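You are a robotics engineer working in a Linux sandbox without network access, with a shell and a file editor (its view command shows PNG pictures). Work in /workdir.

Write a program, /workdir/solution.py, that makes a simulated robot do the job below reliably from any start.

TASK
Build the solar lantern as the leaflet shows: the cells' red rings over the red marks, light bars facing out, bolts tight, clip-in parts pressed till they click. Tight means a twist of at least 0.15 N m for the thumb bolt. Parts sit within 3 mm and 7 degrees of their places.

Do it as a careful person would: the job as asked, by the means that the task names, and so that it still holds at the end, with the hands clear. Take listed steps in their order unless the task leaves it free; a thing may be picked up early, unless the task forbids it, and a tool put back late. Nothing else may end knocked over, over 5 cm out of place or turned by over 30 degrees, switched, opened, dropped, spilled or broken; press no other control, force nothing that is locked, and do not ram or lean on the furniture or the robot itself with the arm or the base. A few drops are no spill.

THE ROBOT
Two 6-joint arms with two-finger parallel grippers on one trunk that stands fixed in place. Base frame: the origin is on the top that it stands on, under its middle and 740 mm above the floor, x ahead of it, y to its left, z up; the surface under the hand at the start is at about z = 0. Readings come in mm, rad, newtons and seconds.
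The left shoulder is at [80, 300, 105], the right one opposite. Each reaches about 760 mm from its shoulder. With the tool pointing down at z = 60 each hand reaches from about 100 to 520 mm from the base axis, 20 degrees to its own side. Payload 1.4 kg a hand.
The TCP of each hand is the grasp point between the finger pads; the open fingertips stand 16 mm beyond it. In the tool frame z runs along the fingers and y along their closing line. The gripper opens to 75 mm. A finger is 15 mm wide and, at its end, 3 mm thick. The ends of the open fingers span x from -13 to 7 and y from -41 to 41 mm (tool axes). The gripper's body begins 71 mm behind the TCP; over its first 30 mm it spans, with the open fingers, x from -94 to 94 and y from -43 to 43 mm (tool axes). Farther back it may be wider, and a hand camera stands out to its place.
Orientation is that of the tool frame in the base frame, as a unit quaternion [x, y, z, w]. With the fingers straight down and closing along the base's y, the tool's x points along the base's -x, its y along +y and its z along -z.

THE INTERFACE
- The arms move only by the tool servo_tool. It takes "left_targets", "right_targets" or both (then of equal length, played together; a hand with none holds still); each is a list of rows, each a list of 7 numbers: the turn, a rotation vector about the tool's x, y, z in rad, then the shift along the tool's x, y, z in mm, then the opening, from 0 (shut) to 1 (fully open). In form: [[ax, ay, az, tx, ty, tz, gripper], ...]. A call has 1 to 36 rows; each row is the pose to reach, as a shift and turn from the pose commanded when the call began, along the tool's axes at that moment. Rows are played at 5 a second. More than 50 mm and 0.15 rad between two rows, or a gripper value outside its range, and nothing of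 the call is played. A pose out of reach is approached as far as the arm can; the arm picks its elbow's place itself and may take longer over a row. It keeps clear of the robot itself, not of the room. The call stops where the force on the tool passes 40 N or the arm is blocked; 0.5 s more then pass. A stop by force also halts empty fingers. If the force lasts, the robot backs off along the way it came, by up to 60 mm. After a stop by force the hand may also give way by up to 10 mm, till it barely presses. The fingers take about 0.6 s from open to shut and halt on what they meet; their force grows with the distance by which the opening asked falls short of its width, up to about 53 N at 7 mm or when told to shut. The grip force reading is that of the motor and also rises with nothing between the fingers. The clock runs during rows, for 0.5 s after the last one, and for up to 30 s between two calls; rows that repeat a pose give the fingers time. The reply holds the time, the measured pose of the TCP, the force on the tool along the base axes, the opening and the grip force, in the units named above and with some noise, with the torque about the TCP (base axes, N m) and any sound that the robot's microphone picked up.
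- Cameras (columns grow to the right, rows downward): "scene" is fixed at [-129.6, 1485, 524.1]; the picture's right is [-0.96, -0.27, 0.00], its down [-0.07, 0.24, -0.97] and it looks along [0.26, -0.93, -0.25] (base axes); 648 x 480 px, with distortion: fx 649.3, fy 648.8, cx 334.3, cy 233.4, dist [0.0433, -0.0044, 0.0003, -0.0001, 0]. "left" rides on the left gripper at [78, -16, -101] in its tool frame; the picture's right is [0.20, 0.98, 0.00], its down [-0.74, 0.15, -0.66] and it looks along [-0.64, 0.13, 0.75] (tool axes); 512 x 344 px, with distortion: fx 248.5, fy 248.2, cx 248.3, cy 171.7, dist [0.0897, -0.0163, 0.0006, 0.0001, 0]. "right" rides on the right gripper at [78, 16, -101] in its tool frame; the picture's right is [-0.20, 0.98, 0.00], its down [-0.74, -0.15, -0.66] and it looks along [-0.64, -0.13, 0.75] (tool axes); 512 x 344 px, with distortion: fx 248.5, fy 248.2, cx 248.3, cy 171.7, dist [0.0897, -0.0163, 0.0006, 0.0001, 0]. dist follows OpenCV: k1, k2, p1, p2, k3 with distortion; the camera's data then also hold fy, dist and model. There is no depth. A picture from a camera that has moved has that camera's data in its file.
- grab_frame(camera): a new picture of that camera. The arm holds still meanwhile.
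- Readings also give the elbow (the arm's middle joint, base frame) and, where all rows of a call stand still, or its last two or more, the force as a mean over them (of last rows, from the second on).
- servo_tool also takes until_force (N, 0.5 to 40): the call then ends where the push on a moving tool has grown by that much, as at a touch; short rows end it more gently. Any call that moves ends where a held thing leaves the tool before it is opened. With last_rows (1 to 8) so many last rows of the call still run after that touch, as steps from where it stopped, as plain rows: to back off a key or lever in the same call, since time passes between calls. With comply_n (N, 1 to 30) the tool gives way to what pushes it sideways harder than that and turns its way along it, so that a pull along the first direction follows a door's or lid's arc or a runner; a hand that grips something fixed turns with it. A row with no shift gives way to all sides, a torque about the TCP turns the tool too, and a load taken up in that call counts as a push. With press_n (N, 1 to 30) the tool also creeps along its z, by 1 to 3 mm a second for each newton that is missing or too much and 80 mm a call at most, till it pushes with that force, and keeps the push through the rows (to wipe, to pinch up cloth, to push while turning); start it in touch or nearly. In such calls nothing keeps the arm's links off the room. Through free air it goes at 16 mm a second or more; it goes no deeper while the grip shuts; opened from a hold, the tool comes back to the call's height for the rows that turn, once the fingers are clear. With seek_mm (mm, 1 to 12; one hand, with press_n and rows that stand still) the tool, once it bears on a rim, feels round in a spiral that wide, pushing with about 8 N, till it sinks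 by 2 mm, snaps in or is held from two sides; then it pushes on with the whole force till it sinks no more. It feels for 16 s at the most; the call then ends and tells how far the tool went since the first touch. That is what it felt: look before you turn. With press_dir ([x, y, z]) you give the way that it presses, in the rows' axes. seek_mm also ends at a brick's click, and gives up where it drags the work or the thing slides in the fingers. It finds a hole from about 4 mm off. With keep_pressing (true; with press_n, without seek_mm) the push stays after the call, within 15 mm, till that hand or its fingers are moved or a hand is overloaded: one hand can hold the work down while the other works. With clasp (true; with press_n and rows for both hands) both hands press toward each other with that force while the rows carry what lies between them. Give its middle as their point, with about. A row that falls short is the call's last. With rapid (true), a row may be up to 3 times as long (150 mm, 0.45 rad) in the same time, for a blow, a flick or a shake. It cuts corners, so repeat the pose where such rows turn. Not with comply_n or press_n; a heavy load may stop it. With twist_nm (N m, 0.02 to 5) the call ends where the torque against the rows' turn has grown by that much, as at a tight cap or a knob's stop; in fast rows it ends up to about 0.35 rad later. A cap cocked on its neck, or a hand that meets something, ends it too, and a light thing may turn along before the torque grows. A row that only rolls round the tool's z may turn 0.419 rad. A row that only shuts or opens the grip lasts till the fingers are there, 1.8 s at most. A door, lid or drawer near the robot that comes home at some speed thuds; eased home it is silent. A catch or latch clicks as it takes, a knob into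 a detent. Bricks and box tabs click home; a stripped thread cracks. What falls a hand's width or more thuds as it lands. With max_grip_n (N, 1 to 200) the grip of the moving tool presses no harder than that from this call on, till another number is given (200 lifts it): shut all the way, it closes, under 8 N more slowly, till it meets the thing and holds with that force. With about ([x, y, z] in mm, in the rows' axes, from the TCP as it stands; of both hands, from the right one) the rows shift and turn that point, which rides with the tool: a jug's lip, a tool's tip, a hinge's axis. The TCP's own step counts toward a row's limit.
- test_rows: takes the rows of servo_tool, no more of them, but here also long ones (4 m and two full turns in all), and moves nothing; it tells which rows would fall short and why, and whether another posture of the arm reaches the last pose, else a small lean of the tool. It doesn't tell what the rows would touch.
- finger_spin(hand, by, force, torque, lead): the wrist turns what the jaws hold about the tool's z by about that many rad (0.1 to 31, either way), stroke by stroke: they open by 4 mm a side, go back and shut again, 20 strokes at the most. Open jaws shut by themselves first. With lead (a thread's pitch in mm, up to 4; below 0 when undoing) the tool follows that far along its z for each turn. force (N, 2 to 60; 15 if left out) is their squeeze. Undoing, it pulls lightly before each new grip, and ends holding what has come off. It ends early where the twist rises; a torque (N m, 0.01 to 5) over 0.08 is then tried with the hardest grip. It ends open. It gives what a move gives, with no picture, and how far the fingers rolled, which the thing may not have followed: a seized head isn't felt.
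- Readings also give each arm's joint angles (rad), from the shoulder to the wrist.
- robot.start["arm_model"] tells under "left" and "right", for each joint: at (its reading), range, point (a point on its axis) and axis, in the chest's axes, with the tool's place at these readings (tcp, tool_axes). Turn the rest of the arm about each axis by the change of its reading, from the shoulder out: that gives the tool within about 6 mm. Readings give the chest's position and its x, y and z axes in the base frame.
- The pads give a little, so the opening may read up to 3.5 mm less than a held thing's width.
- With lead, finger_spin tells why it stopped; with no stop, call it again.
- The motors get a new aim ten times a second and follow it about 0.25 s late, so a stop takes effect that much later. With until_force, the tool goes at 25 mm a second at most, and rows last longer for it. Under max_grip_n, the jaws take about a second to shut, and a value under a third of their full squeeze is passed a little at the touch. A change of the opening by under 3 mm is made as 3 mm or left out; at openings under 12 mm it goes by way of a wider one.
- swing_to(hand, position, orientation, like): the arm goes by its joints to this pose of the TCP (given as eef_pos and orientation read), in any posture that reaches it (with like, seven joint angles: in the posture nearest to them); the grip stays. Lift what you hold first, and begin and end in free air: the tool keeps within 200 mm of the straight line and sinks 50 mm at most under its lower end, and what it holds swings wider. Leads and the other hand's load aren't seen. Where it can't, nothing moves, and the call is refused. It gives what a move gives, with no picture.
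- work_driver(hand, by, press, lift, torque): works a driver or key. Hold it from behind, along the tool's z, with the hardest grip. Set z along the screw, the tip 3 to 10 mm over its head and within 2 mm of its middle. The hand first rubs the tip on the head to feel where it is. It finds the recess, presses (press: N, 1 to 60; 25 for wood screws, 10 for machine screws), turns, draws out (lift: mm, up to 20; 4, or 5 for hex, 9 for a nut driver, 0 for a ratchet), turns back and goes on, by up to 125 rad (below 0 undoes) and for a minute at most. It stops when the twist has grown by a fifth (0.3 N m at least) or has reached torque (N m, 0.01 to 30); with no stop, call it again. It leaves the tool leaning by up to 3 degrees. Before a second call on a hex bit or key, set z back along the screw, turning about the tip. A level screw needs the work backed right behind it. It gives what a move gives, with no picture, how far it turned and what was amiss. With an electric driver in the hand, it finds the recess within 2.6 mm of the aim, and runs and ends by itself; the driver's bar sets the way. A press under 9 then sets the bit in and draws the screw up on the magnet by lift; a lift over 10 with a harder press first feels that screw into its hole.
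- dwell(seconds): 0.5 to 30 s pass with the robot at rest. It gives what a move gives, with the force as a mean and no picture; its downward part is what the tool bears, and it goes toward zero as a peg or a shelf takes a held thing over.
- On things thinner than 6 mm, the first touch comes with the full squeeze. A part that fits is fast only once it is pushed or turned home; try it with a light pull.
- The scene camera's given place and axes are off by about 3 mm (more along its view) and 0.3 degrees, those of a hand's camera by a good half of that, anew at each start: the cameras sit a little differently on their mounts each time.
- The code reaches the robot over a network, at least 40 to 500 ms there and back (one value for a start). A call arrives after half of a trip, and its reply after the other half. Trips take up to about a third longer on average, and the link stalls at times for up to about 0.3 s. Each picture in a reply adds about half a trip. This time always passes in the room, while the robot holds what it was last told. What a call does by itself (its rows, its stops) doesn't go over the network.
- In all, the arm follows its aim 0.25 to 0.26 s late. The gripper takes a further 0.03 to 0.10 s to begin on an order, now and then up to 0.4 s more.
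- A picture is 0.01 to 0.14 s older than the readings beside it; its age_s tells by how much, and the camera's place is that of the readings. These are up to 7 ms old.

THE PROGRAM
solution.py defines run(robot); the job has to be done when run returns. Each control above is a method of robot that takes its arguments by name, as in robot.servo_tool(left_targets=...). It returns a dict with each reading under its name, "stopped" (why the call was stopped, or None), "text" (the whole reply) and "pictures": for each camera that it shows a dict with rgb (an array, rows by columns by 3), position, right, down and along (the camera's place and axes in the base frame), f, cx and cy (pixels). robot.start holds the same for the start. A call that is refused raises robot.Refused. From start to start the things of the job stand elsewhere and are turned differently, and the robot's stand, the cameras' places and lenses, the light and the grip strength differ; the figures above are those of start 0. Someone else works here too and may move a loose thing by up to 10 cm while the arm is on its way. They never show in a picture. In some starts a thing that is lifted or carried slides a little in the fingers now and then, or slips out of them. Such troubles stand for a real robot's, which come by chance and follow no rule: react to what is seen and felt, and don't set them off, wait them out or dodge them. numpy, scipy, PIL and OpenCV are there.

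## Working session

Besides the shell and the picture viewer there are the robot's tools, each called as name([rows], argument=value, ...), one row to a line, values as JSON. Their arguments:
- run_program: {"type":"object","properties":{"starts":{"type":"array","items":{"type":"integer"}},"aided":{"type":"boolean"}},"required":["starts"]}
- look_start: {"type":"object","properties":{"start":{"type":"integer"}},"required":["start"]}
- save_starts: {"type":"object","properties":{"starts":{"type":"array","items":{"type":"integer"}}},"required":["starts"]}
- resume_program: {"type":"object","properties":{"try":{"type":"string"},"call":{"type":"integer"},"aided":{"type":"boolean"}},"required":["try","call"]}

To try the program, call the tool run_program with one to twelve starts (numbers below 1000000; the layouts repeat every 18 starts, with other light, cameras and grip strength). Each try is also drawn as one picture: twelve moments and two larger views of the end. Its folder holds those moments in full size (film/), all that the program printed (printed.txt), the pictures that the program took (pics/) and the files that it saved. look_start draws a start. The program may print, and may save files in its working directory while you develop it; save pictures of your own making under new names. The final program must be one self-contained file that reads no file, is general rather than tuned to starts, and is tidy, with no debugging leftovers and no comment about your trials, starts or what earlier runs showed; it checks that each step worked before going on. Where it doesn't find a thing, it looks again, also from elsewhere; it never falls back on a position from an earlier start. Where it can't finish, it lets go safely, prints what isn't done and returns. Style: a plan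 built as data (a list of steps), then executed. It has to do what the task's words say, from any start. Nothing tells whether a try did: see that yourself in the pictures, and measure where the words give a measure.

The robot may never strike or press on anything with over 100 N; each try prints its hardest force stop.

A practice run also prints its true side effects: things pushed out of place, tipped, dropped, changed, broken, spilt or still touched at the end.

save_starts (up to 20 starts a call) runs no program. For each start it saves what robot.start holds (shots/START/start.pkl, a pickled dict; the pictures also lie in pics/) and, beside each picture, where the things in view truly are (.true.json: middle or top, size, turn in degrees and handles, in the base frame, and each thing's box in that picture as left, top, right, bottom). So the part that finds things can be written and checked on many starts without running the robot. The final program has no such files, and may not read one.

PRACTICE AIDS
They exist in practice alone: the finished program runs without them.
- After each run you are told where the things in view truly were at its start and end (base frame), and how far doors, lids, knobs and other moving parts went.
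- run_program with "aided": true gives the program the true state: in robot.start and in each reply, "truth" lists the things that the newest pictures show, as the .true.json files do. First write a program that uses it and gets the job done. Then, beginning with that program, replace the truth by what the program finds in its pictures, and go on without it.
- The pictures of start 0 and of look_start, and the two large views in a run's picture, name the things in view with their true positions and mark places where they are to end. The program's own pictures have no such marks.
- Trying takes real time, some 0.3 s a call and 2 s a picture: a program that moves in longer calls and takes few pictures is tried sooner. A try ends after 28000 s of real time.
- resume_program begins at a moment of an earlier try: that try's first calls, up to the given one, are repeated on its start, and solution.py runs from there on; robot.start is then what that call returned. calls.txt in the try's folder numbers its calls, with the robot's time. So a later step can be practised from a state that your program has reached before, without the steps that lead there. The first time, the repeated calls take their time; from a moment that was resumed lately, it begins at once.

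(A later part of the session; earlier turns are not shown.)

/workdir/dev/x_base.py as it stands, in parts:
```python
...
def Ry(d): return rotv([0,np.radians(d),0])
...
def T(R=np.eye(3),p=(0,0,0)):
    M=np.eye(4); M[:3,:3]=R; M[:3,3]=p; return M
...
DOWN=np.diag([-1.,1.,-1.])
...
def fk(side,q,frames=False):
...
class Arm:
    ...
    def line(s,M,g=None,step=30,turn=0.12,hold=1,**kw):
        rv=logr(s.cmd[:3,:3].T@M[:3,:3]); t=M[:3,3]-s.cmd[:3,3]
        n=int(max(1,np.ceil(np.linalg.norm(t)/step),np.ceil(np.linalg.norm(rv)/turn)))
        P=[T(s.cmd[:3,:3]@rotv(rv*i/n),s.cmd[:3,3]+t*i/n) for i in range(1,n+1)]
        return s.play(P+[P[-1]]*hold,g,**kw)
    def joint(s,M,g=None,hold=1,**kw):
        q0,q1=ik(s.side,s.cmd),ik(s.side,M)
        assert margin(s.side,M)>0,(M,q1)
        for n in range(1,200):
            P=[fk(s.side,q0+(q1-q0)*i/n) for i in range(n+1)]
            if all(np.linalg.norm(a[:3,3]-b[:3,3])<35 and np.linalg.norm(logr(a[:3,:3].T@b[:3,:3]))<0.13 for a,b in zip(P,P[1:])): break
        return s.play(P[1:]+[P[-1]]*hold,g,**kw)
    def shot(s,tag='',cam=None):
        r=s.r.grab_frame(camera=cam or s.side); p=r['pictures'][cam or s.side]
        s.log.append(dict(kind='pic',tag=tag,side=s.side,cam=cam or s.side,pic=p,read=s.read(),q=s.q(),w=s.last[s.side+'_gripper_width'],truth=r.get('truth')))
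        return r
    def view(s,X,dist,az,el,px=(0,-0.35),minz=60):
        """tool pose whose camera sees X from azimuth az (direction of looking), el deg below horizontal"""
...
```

run_program(starts=[0], aided=true)

```text
start 0: the program ran to its end; ended at 100 s after 63 calls; force stops 0; side effects: none; picture: runs/004_start0/film.png
truly, at the start (base frame, mm): lantern foot middle [282.0, 14.0, 10.0], turned 174.0 degrees; dimmer board middle [207.0, 176.0, 37.0], turned -122.0 degrees; lantern deck middle [415.0, 238.0, 20.0], turned -84.0 degrees; lamp core middle [410.0, 117.0, 19.0], turned -119.0 degrees; light bar middle [373.0, -101.0, 29.0], turned -95.0 degrees; light bar middle [369.0, -143.0, 29.0], turned -95.0 degrees; light bar middle [365.0, -185.0, 29.0], turned -95.0 degrees; light bar middle [361.0, -227.0, 29.0], turned -95.0 degrees; mirror disc middle [206.0, -87.0, 9.0], turned -91.0 degrees; lantern pillar middle [452.0, -160.0, 54.0], turned -83.0 degrees; lantern pillar middle [459.0, -208.0, 54.0], turned -83.0 degrees; lantern roof middle [501.0, 213.0, 8.0], turned -92.0 degrees; lantern cell middle [235.0, 248.0, 16.0], turned -122.0 degrees; lantern cell middle [265.0, 229.0, 16.0], turned 58.0 degrees; port stopper middle [264.0, -134.0, 6.0], turned 24.0 degrees; thumb bolt middle [466.0, -258.0, 74.0], turned -82.0 degrees
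truly, at the end (base frame, mm): lantern foot middle [282.0, 14.0, 10.0], turned 174.0 degrees; dimmer board middle [207.0, 176.0, 37.0], turned -122.0 degrees; lantern deck middle [415.0, 238.0, 20.0], turned -84.0 degrees; lamp core middle [410.0, 117.0, 19.0], turned -119.0 degrees; light bar middle [373.0, -101.0, 29.0], turned -95.0 degrees; light bar middle [369.0, -143.0, 29.0], turned -95.0 degrees; light bar middle [365.0, -185.0, 29.0], turned -95.0 degrees; light bar middle [361.0, -227.0, 29.0], turned -95.0 degrees; mirror disc middle [206.0, -87.0, 9.0], turned -91.0 degrees; lantern pillar middle [452.0, -160.0, 54.0], turned -83.0 degrees; lantern pillar middle [459.0, -208.0, 54.0], turned -83.0 degrees; lantern roof middle [501.0, 213.0, 8.0], turned -92.0 degrees; lantern cell middle [235.0, 248.0, 16.0], turned -122.0 degrees; lantern cell middle [265.0, 229.0, 16.0], turned 58.0 degrees; port stopper middle [264.0, -134.0, 6.0], turned 24.0 degrees; thumb bolt middle [466.0, -258.0, 74.0], turned -82.0 degrees
eft cmd [418.65 241.41  90.57] err [ 0.05 -2.41 -2.27] rot [-0.28  0.73 -0.77] F [4.0, -1.8, 1.4] w 75.0 None []
left cmd [396.35 248.07  87.7 ] err [ 1.05  1.83 -0.4 ] rot [0.31 0.54 0.8 ] F [1.9, 0.6, 1.1] w 75.0 None []
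left cmd [498.74 208.55  85.57] err [-1.44  1.45  2.23] rot [-0.57 -0.02  0.5 ] F [-2.9, 1.8, -1.2] w 75.0 None []
left cmd [502.96 208.41  85.57] err [-1.26 -0.81  3.03] rot [-0.44  0.16 -0.33] F [-5.8, 2.2, -1.9] w 75.0 None []
left cmd [491.3  246.44 106.99] err [ 0.2  -0.34 -4.69] rot [ 0.58  0.68 -0.55] F [3.1, 0.8, 1.0] w 75.0 None []
left cmd [499.53 220.17  85.38] err [-0.43  0.63 -1.78] rot [-0.32  0.53 -0.1 ] F [-1.8, 0.5, -0.8] w 75.0 None []
left cmd [482.35 223.07  82.7 ] err [ 0.95  2.43 -2.8 ] rot [0.36 0.53 0.59] F [5.9, -0.4, 2.0] w 75.0 None []
left cmd [247.74 195.55  90.57] err [ 3.16 -2.95  1.43] rot [-0.57 -0.02  0.5 ] F [1.1, -1.0, 0.6] w 75.0 None []
left cmd [251.96 195.41  90.57] err [-3.76  0.59 -0.97] rot [-0.01  0.56 -0.59] F [-1.5, 1.0, -0.9] w 75.0 None []
left cmd [261.24 197.41  89.85] err [-1.44 -1.11  0.05] rot [-0.28  0.05 -0.49] F [-0.5, 0.3, -0.5] w 75.0 None []
left cmd [253.65 203.41  90.57] err [ 0.85 -1.81  1.23] rot [-0.28  0.36 -0.52] F [1.1, -0.9, 0.8] w 75.0 None []
left cmd [231.35 210.07  87.7 ] err [1.85 0.93 2.7 ] rot [0.34 0.29 0.83] F [1.2, 0.3, 0.7] w 75.0 None []
left cmd [204.74 171.55 105.57] err [ 0.36  2.05 -0.77] rot [ 0.27 -0.34  0.75] F [-1.2, 2.8, -2.3] w 75.0 None []
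left cmd [208.96 171.41 105.57] err [-3.96  1.29 -0.67] rot [ 0.01  0.97 -0.6 ] F [-2.1, -0.1, -2.2] w 75.0 None []
left cmd [218.24 173.41 104.85] err [-2.14 -0.31 -0.85] rot [-0.06  0.01 -0.72] F [-2.0, 1.2, -1.0] w 75.0 None []
left cmd [210.65 179.41 105.57] err [ 2.45 -3.71  1.73] rot [-0.49 -0.07 -0.79] F [0.7, -2.7, 1.3] w 75.0 None []
left cmd [206.72 175.47  81.49] err [-0.02 -1.57  2.21] rot [-0.23  0.87  0.45] F [2.2, 0.7, 2.4] w 75.0 None []
left cmd [408.46 114.53 100.1 ] err [-2.06  0.47  2.8 ] rot [ 0.36 -0.29  0.34] F [-4.3, 2.6, -1.9] w 75.0 None []
left cmd [410.9  114.24 100.1 ] err [-2.9  -2.24  2.2 ] rot [-0.34  0.09 -0.58] F [0.2, 0.0, -0.2] w 75.0 None []
left cmd [420.24 121.02  99.39] err [-0.54 -0.12  2.31] rot [ 0.13 -0.43 -0.55] F [-1.8, 0.2, 0.5] w 75.0 None []
left cmd [412.29 118.79 100.1 ] err [-0.99 -2.79 -2.2 ] rot [-0.17  0.77 -0.77] F [-0.2, -0.3, -0.8] w 75.0 None []
left cmd [388.29 128.84  96.24] err [ 1.41  1.86 -0.74] rot [0.42 0.38 0.62] F [2.7, -1.6, 0.8] w 75.0 None []
```

```bash
cd /workdir; ls runs; ls runs/*4_start0; cut -c1-200 runs/*4_start0/printed.txt
```

```text
002_start1
003_start0
004_start0
calls.txt
film
film.png
log.pkl
pics
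printed.txt
solution.py
right cmd [ 370. -300.  220.] err [ 0.4  1.  -2. ] rot [0.45 0.66 0.08] F [4.0, 0.2, 2.8] w 75.0 None []
right cmd [ 311.   -471.56  301.52] err [ 0.4   0.76 -3.92] rot [0.43 0.72 0.38] F [0.8, -1.2, 0.4] w 75.0 None []
left cmd [370. 295. 160.] err [ 2.   0.2 -0.1] rot [-0.45  0.36 -0.15] F [3.2, -0.6, 1.7] w 75.0 None []
left cmd [279.74   9.55  85.57] err [-0.54  4.45  1.43] rot [ 0.67 -0.11  0.74] F [-2.3, 3.2, -1.7] w 75.0 None []
left cmd [283.96   9.41  85.57] err [-2.96 -0.11  1.63] rot [-0.27  0.18 -0.9 ] F [-1.0, 0.6, 0.3] w 75.0 None []
left cmd [293.24  11.41  84.85] err [-1.64  0.89  2.05] rot [ 0.11 -0.37 -0.38] F [-2.4, 3.0, -2.3] w 75.0 None []
left cmd [285.65  17.41  85.57] err [-1.05 -2.21 -1.17] rot [ 0.01  0.59 -0.66] F [2.7, -3.3, 1.1] w 75.0 None []
left cmd [263.35  24.07  82.7 ] err [ 0.45 -0.37 -0.8 ] rot [0.25 0.95 0.68] F [1.6, -2.6, 0.4] w 75.0 None []
left cmd [412.74 233.55  90.57] err [-2.54  0.85  0.63] rot [ 0.21 -0.25  0.18] F [-3.1, 0.2, -1.8] w 75.0 None []
left cmd [416.96 233.41  90.57] err [-4.36 -1.41  1.03] rot [-0.21  0.28 -0.42] F [-3.4, -0.2, -0.6] w 75.0 None []
left cmd [426.24 235.41  89.85] err [-1.84 -2.41  1.55] rot [-0.44 -0.15 -0.49] F [-3.9, 0.4, -1.9] w 75.0 None []
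left cmd [418.65 241.41  90.57] err [ 0.05 -2.41 -2.27] rot [-0.28  0.73 -0.77] F [4.0, -1.8, 1.4] w 75.0 None []
left cmd [396.35 248.07  87.7 ] err [ 1.05  1.83 -0.4 ] rot [0.31 0.54 0.8 ] F [1.9, 0.6, 1.1] w 75.0 None []
left cmd [498.74 208.55  85.57] err [-1.44  1.45  2.23] rot [-0.57 -0.02  0.5 ] F [-2.9, 1.8, -1.2] w 75.0 None []
left cmd [502.96 208.41  85.57] err [-1.26 -0.81  3.03] rot [-0.44  0.16 -0.33] F [-5.8, 2.2, -1.9] w 75.0 None []
left cmd [491.3  246.44 106.99] err [ 0.2  -0.34 -4.69] rot [ 0.58  0.68 -0.55] F [3.1, 0.8, 1.0] w 75.0 None []
left cmd [499.53 220.17  85.38] err [-0.43  0.63 -1.78] rot [-0.32  0.53 -0.1 ] F [-1.8, 0.5, -0.8] w 75.0 None []
left cmd [482.35 223.07  82.7 ] err [ 0.95  2.43 -2.8 ] rot [0.36 0.53 0.59] F [5.9, -0.4, 2.0] w 75.0 None []
left cmd [247.74 195.55  90.57] err [ 3.16 -2.95  1.43] rot [-0.57 -0.02  0.5 ] F [1.1, -1.0, 0.6] w 75.0 None []
left cmd [251.96 195.41  90.57] err [-3.76  0.59 -0.97] rot [-0.01  0.56 -0.59] F [-1.5, 1.0, -0.9] w 75.0 None []
left cmd [261.24 197.41  89.85] err [-1.44 -1.11  0.05] rot [-0.28  0.05 -0.49] F [-0.5, 0.3, -0.5] w 75.0 None []
left cmd [253.65 203.41  90.57] err [ 0.85 -1.81  1.23] rot [-0.28  0.36 -0.52] F [1.1, -0.9, 0.8] w 75.0 None []
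left cmd [231.35 210.07  87.7 ] err [1.85 0.93 2.7 ] rot [0.34 0.29 0.83] F [1.2, 0.3, 0.7] w 75.0 None []
left cmd [204.74 171.55 105.57] err [ 0.36  2.05 -0.77] rot [ 0.27 -0.34  0.75] F [-1.2, 2.8, -2.3] w 75.0 None []
left cmd [208.96 171.41 105.57] err [-3.96  1.29 -0.67] rot [ 0.01  0.97 -0.6 ] F [-2.1, -0.1, -2.2] w 75.0 None []
left cmd [218.24 173.41 104.85] err [-2.14 -0.31 -0.85] rot [-0.06  0.01 -0.72] F [-2.0, 1.2, -1.0] w 75.0 None []
left cmd [210.65 179.41 105.57] err [ 2.45 -3.71  1.73] rot [-0.49 -0.07 -0.79] F [0.7, -2.7, 1.3] w 75.0 None []
left cmd [206.72 175.47  81.49] err [-0.02 -1.57  2.21] rot [-0.23  0.87  0.45] F [2.2, 0.7, 2.4] w 75.0 None []
left cmd [408.46 114.53 100.1 ] err [-2.06  0.47  2.8 ] rot [ 0.36 -0.29  0.34] F [-4.3, 2.6, -1.9] w 75.0 None []
left cmd [410.9  114.24 100.1 ] err [-2.9  -2.24  2.2 ] rot [-0.34  0.09 -0.58] F [0.2, 0.0, -0.2] w 75.0 None []
left cmd [420.24 121.02  99.39] err [-0.54 -0.12  2.31] rot [ 0.13 -0.43 -0.55] F [-1.8, 0.2, 0.5] w 75.0 None []
left cmd [412.29 118.79 100.1 ] err [-0.99 -2.79 -2.2 ] rot [-0.17  0.77 -0.77] F [-0.2, -0.3, -0.8] w 75.0 None []
left cmd [388.29 128.84  96.24] err [ 1.41  1.86 -0.74] rot [0.42 0.38 0.62] F [2.7, -1.6, 0.8] w 75.0 None []
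```

```bash
cd /workdir; cat > dev/sheet.py <<'E'
import pickle,sys,numpy as np,cv2
def pics(run): 
    import glob
    d=glob.glob(f'/workdir/runs/{run}*')[0]
    return [e for e in pickle.load(open(d+'/log.pkl','rb')) if e['kind']=='pic']
def sheet(ims,cols,out='/tmp/a.png'):
    h=max(i.shape[0] for i in ims); w=max(i.shape[1] for i in ims)
    ims=[cv2.copyMakeBorder(i,0,h-i.shape[0],0,w-i.shape[1],0) for i in ims]
    ims+= [ims[0]*0]*(-len(ims)%cols)
    cv2.imwrite(out,np.vstack([np.hstack(ims[i:i+cols]) for i in range(0,len(ims),cols)]))
def crop(e,box,z,gain=1.0):
    im=e['pic']['rgb'][:,:,::-1]
    if box: im=im[box[1]:box[3],box[0]:box[2]]
    im=(255*(im/255.)**(1/gain)).astype(np.uint8)
    im=cv2.resize(im,None,fx=z,fy=z,interpolation=cv2.INTER_CUBIC)[::-1,::-1].copy()
    cv2.putText(im,e['tag'],(4,14),0,0.5,(0,255,255),1); return im
if __name__=='__main__':
    run,pre=sys.argv[1:3]; box=eval(sys.argv[3]); z=float(sys.argv[4]); cols=int(sys.argv[5]); gain=float(sys.argv[6]) if len(sys.argv)>6 else 1
    sheet([crop(e,box,z,gain) for e in pics(run) if e['tag'].startswith(tuple(pre.split(',')))],cols)
E
python3 dev/sheet.py 004 foot,deck_-10 "(120,0,380,190)" 2.5 3 1.6; cp /tmp/a.png /tmp/b.png;  python3 dev/sheet.py 004 deck_-60,deck_-30,deck_50,roof_-60,roof_-10,roof_-30 "(120,0,380,190)" 2.5 3 1.1
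```

```text
(no output)
```

View /tmp/b.png

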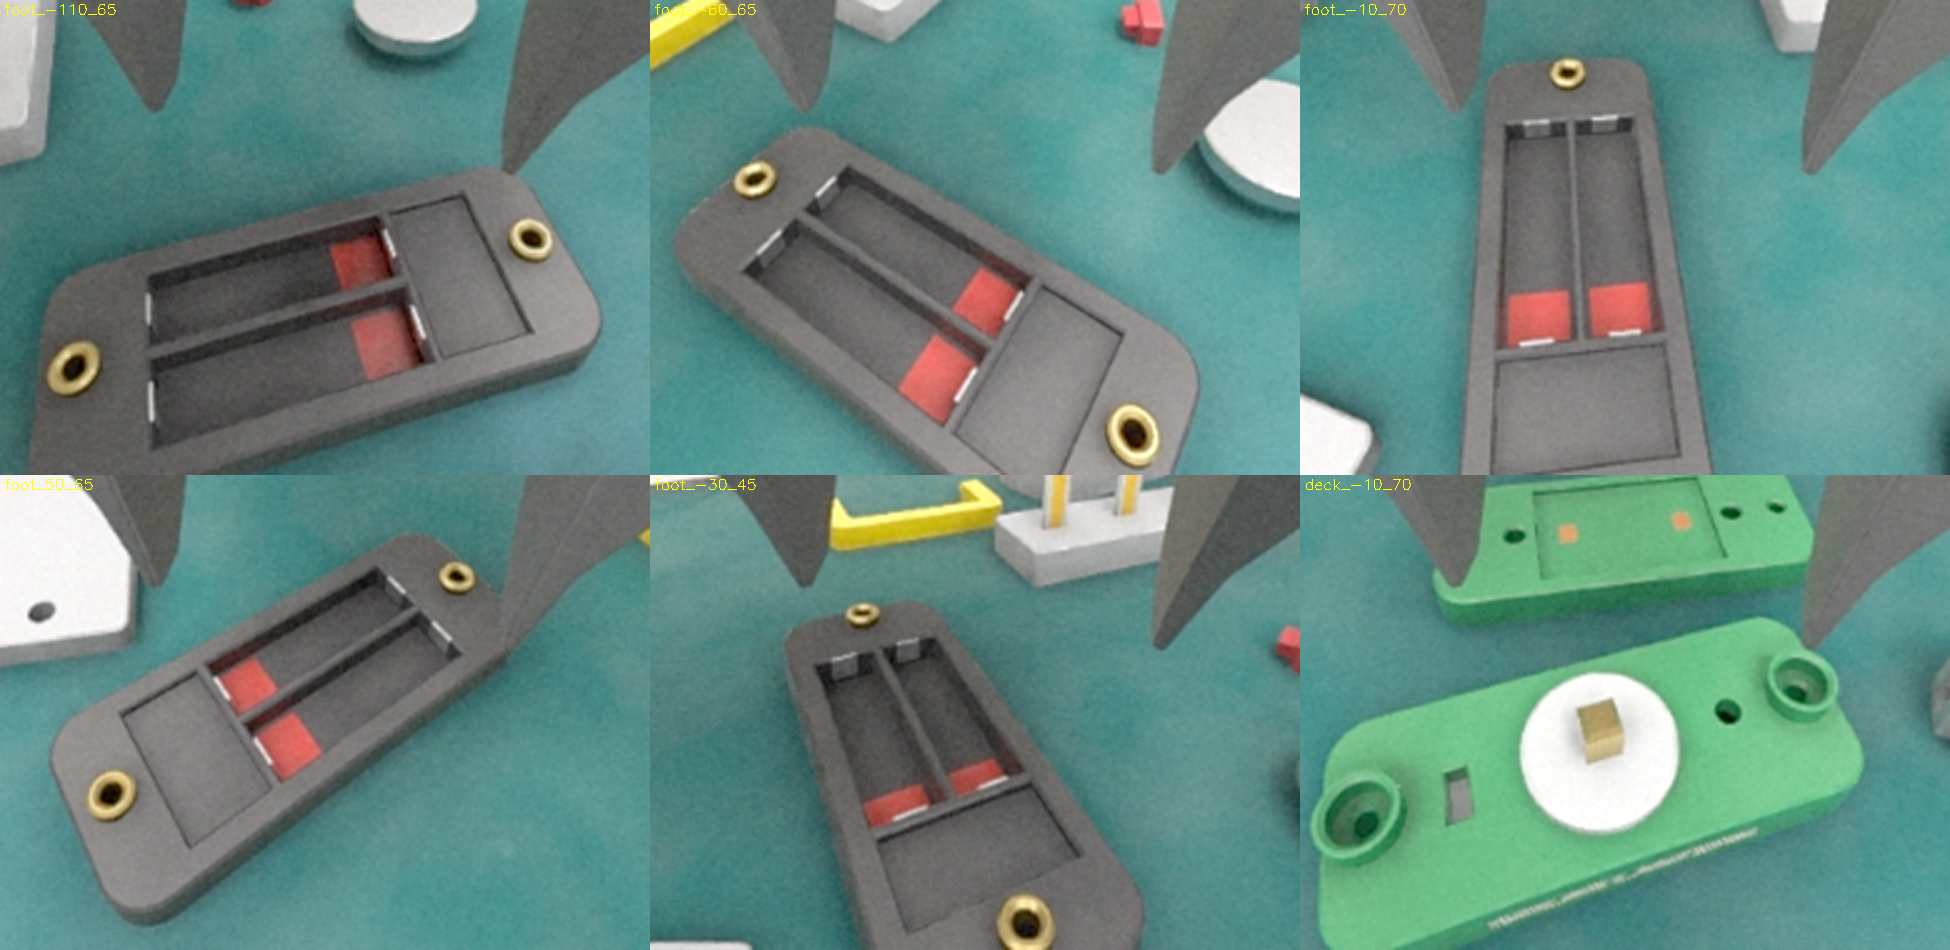

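View /tmp/a.png

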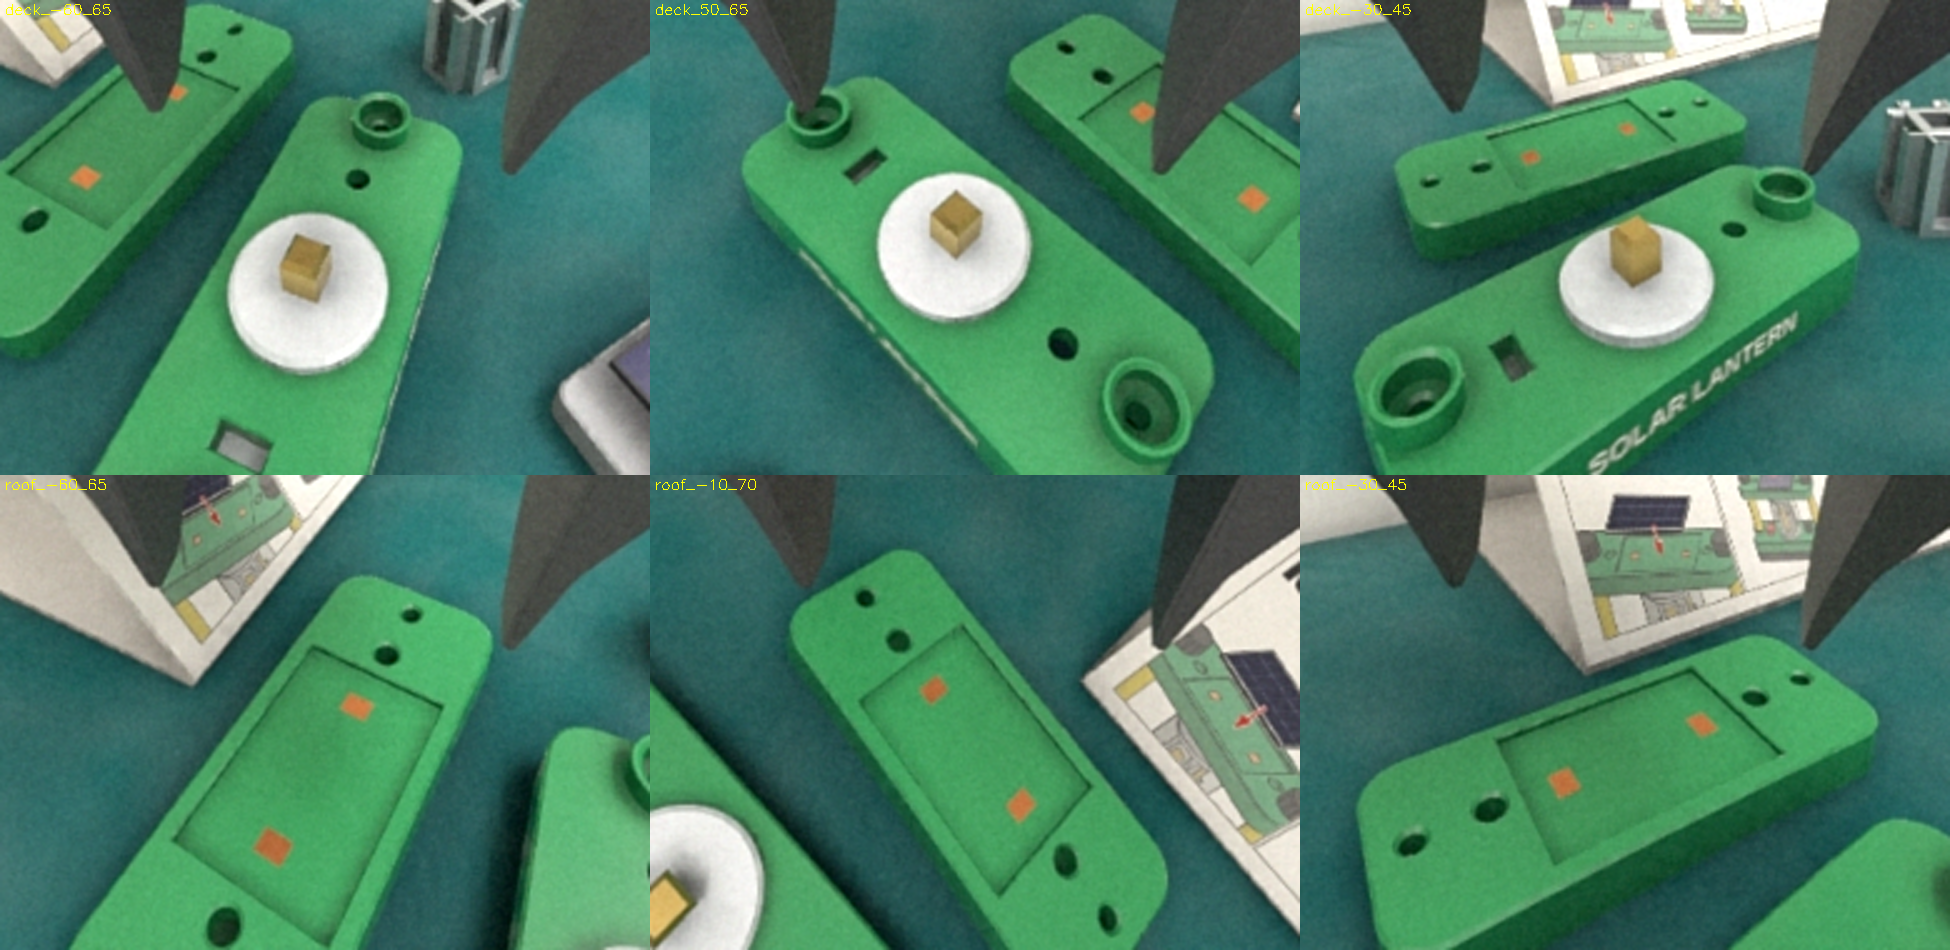

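```bash
cd /workdir; python3 - <<'E'
import sys; sys.path.insert(0,'dev')
from sheet import *
P=pics('004')
a=[crop(e,(90,0,410,200),2.0,1.1) for e in P if e['tag'] in('tray_-110_65','tray_-10_70','tray_-30_45')]
b=[crop(e,(195,40,302,147),3.0,1.1) for e in P if e['tag'].startswith(('board','core'))]
sheet(a,3,'/tmp/a.png'); sheet(b,5,'/tmp/b.png')
A,B=cv2.imread('/tmp/a.png'),cv2.imread('/tmp/b.png')
cv2.imwrite('/tmp/a.png',np.vstack([A,cv2.copyMakeBorder(B,0,0,0,A.shape[1]-B.shape[1],0)]))
E
cat dev/x_base.py > solution.py; cat >> solution.py <<'E'
def run(robot):
    log=[]
    L=Arm(robot,'left',log); R=Arm(robot,'right',log)
    try:
        L.line(T(Ry(-20)@DOWN,[370,300,220]),say=False)
        L.joint(fk('left',np.array([-0.6,-0.2,1.4,1.2,1.57,0])),say=False)
        R.line(T(Ry(-20)@DOWN,[370,-300,220]),say=False)
        for X in ([250,-250,0],[150,-100,0],[350,-50,0],[400,-300,0]):
            for az,el in [(70,70),(0,60),(-70,70)]:
                M=R.view(X,340,az,el,minz=170)
                if M is None: print('no',X,az); continue
                R.joint(M,say=False); R.shot(f'over_{X}_{az}')
        for name,X,dist,mz in [('rack',[463,-235,80],200,160),('pill',[455,-180,70],170,160),('bars',[367,-164,30],170,110),('handle',[410,-10,10],170,70),('stop',[264,-134,6],160,62),('disc',[206,-87,9],160,62)]:
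            for az,el in [(110,60),(60,65),(10,65),(-50,65),(10,40)]:
                for dd in (0,30,60,90):
                    M=R.view(X,dist+dd,az,el,minz=mz)
                    if M is not None: break
                if M is None: print('no view',name,az,el); continue
                R.joint(M,say=False); R.shot(f'{name}_{az}_{el}')
    finally:
        pickle.dump(log,open('log.pkl','wb'))
E
```

```text
(no output)
```

View /tmp/a.png

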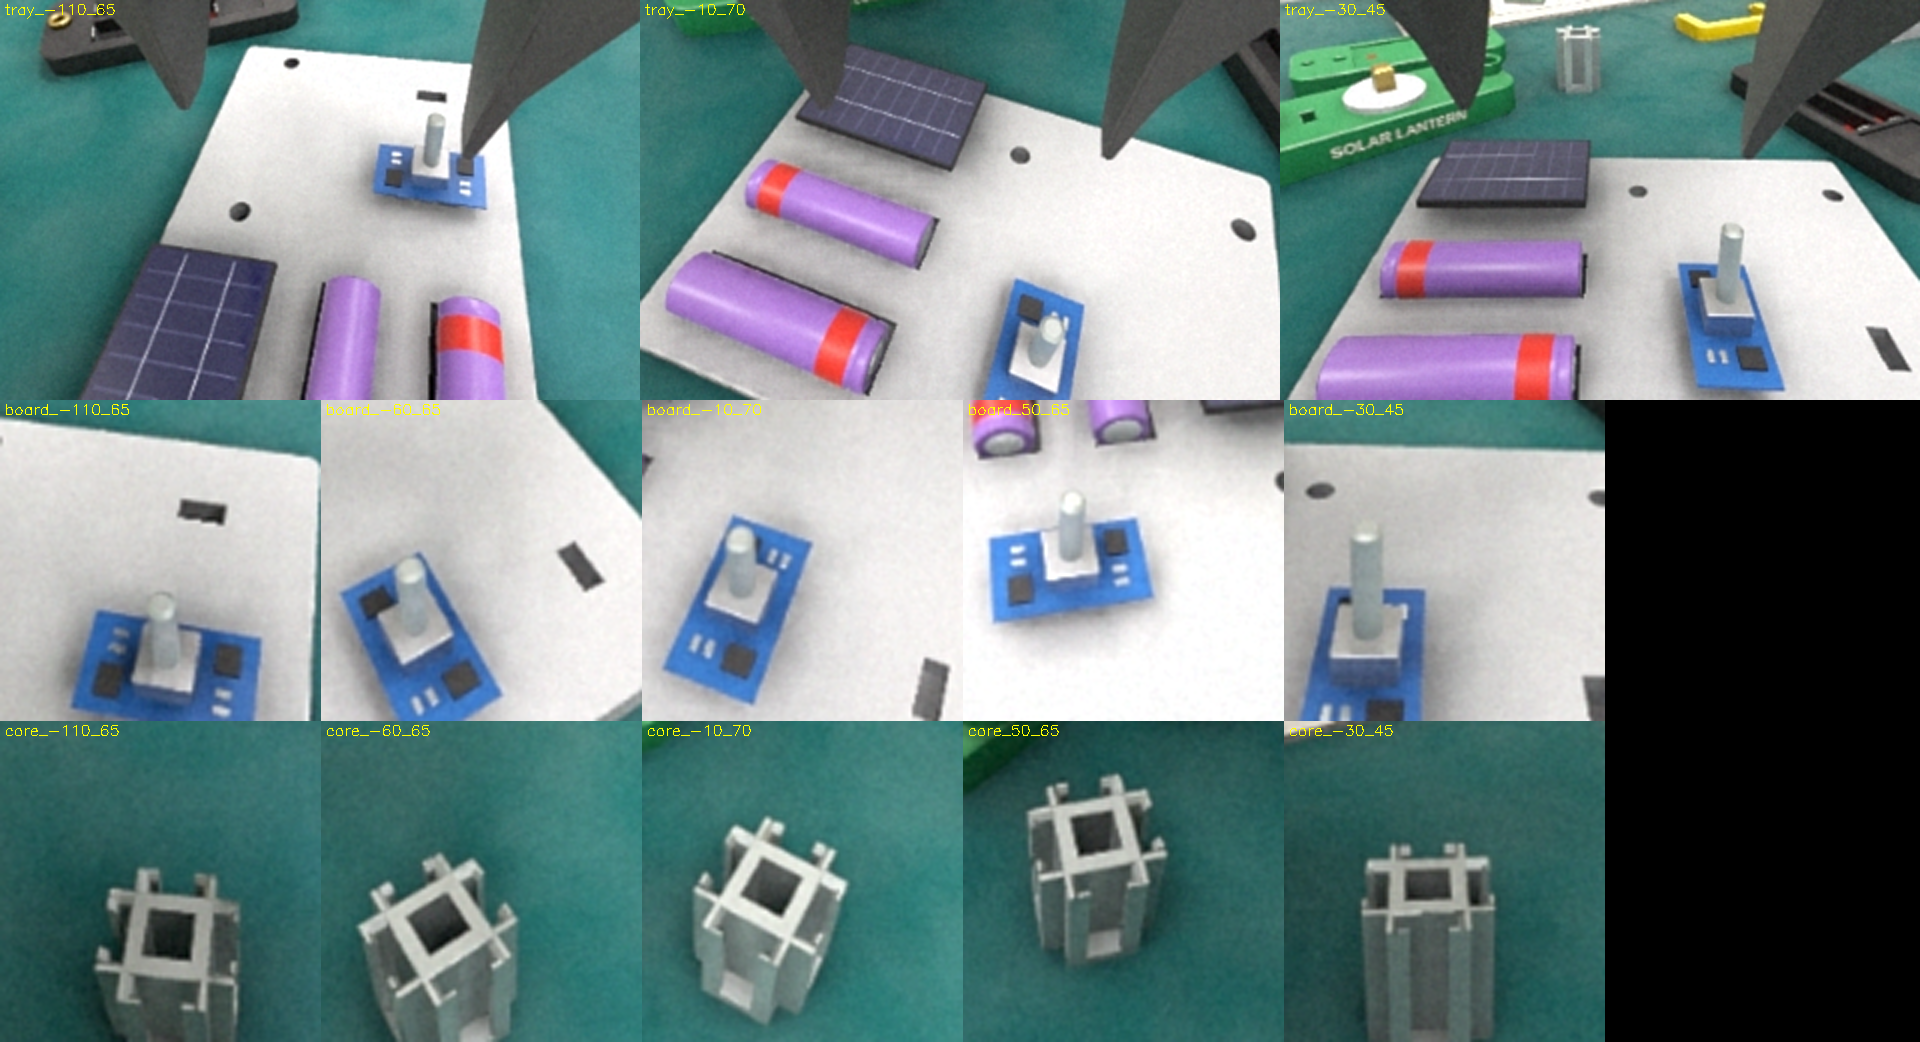

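run_program(starts=[0], aided=true)

```text
start 0: the program ran to its end; ended at 121 s after 67 calls; force stops 0; side effects: none; picture: runs/005_start0/film.png
truly, at the start (base frame, mm): lantern foot middle [282.0, 14.0, 10.0], turned 174.0 degrees; dimmer board middle [207.0, 176.0, 37.0], turned -122.0 degrees; lantern deck middle [415.0, 238.0, 20.0], turned -84.0 degrees; lamp core middle [410.0, 117.0, 19.0], turned -119.0 degrees; light bar middle [373.0, -101.0, 29.0], turned -95.0 degrees; light bar middle [369.0, -143.0, 29.0], turned -95.0 degrees; light bar middle [365.0, -185.0, 29.0], turned -95.0 degrees; light bar middle [361.0, -227.0, 29.0], turned -95.0 degrees; mirror disc middle [206.0, -87.0, 9.0], turned -91.0 degrees; lantern pillar middle [452.0, -160.0, 54.0], turned -83.0 degrees; lantern pillar middle [459.0, -208.0, 54.0], turned -83.0 degrees; lantern roof middle [501.0, 213.0, 8.0], turned -92.0 degrees; lantern cell middle [235.0, 248.0, 16.0], turned -122.0 degrees; lantern cell middle [265.0, 229.0, 16.0], turned 58.0 degrees; port stopper middle [264.0, -134.0, 6.0], turned 24.0 degrees; thumb bolt middle [466.0, -258.0, 74.0], turned -82.0 degrees
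truly, at the end (base frame, mm): lantern foot middle [282.0, 14.0, 10.0], turned 174.0 degrees; dimmer board middle [207.0, 176.0, 37.0], turned -122.0 degrees; lantern deck middle [415.0, 238.0, 20.0], turned -84.0 degrees; lamp core middle [410.0, 117.0, 19.0], turned -119.0 degrees; light bar middle [373.0, -101.0, 29.0], turned -95.0 degrees; light bar middle [369.0, -143.0, 29.0], turned -95.0 degrees; light bar middle [365.0, -185.0, 29.0], turned -95.0 degrees; light bar middle [361.0, -227.0, 29.0], turned -95.0 degrees; lantern globe middle [196.0, -213.0, 37.0], turned -172.0 degrees; mirror disc middle [206.0, -87.0, 9.0], turned -91.0 degrees; lantern pillar middle [452.0, -160.0, 54.0], turned -83.0 degrees; lantern pillar middle [459.0, -208.0, 54.0], turned -83.0 degrees; lantern roof middle [501.0, 213.0, 8.0], turned -92.0 degrees; lantern cell middle [235.0, 248.0, 16.0], turned -122.0 degrees; lantern cell middle [265.0, 229.0, 16.0], turned 58.0 degrees; dimmer knob middle [149.0, 37.0, 8.0], turned -57.0 degrees
no [250, -250, 0] 70
no [250, -250, 0] 0
no [250, -250, 0] -70
no [150, -100, 0] 70
no [150, -100, 0] 0
no [150, -100, 0] -70
no [350, -50, 0] -70
no view rack 110 60
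no view rack 10 65
no view pill 110 60
```

```bash
cd /workdir; python3 - <<'E'
import sys; sys.path.insert(0,'dev')
from sheet import *
P=pics('005')
print([e['tag'] for e in P]); print([len(e['truth']) for e in P]); print([t['name'] for t in P[3]['truth']])
sheet([crop(e,None,1.25) for e in P if e['tag'].startswith('over')][:3]+[crop(e,None,1.25) for e in P if e['tag'].startswith('rack')],3,'/tmp/a.png')
sheet([crop(e,(150,10,350,180),1.92) for e in P if e['tag'].startswith(('bars','handle'))]+[crop(e,(200,45,300,130),3.84) for e in P if e['tag'].startswith(('stop','disc'))],5,'/tmp/b.png')
E
```

```text
['over_[350, -50, 0]_70', 'over_[350, -50, 0]_0', 'over_[400, -300, 0]_70', 'over_[400, -300, 0]_0', 'over_[400, -300, 0]_-70', 'rack_60_65', 'rack_-50_65', 'rack_10_40', 'pill_60_65', 'pill_10_65', 'pill_-50_65', 'pill_10_40', 'bars_110_60', 'bars_60_65', 'bars_10_65', 'bars_-50_65', 'bars_10_40', 'handle_110_60', 'handle_60_65', 'handle_10_65', 'handle_-50_65', 'handle_10_40', 'stop_110_60', 'stop_60_65', 'stop_10_65', 'stop_-50_65', 'stop_10_40', 'disc_110_60', 'disc_60_65', 'disc_10_65', 'disc_-50_65', 'disc_10_40']
[16, 16, 16, 16, 16, 16, 16, 16, 16, 16, 16, 16, 16, 16, 16, 16, 16, 16, 16, 16, 16, 16, 16, 16, 16, 16, 16, 16, 16, 16, 16, 16]
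['lantern foot', 'dimmer board', 'lantern deck', 'lamp core', 'light bar', 'light bar', 'light bar', 'light bar', 'mirror disc', 'lantern pillar', 'lantern pillar', 'lantern roof', 'lantern cell', 'lantern cell', 'port stopper', 'thumb bolt']
```

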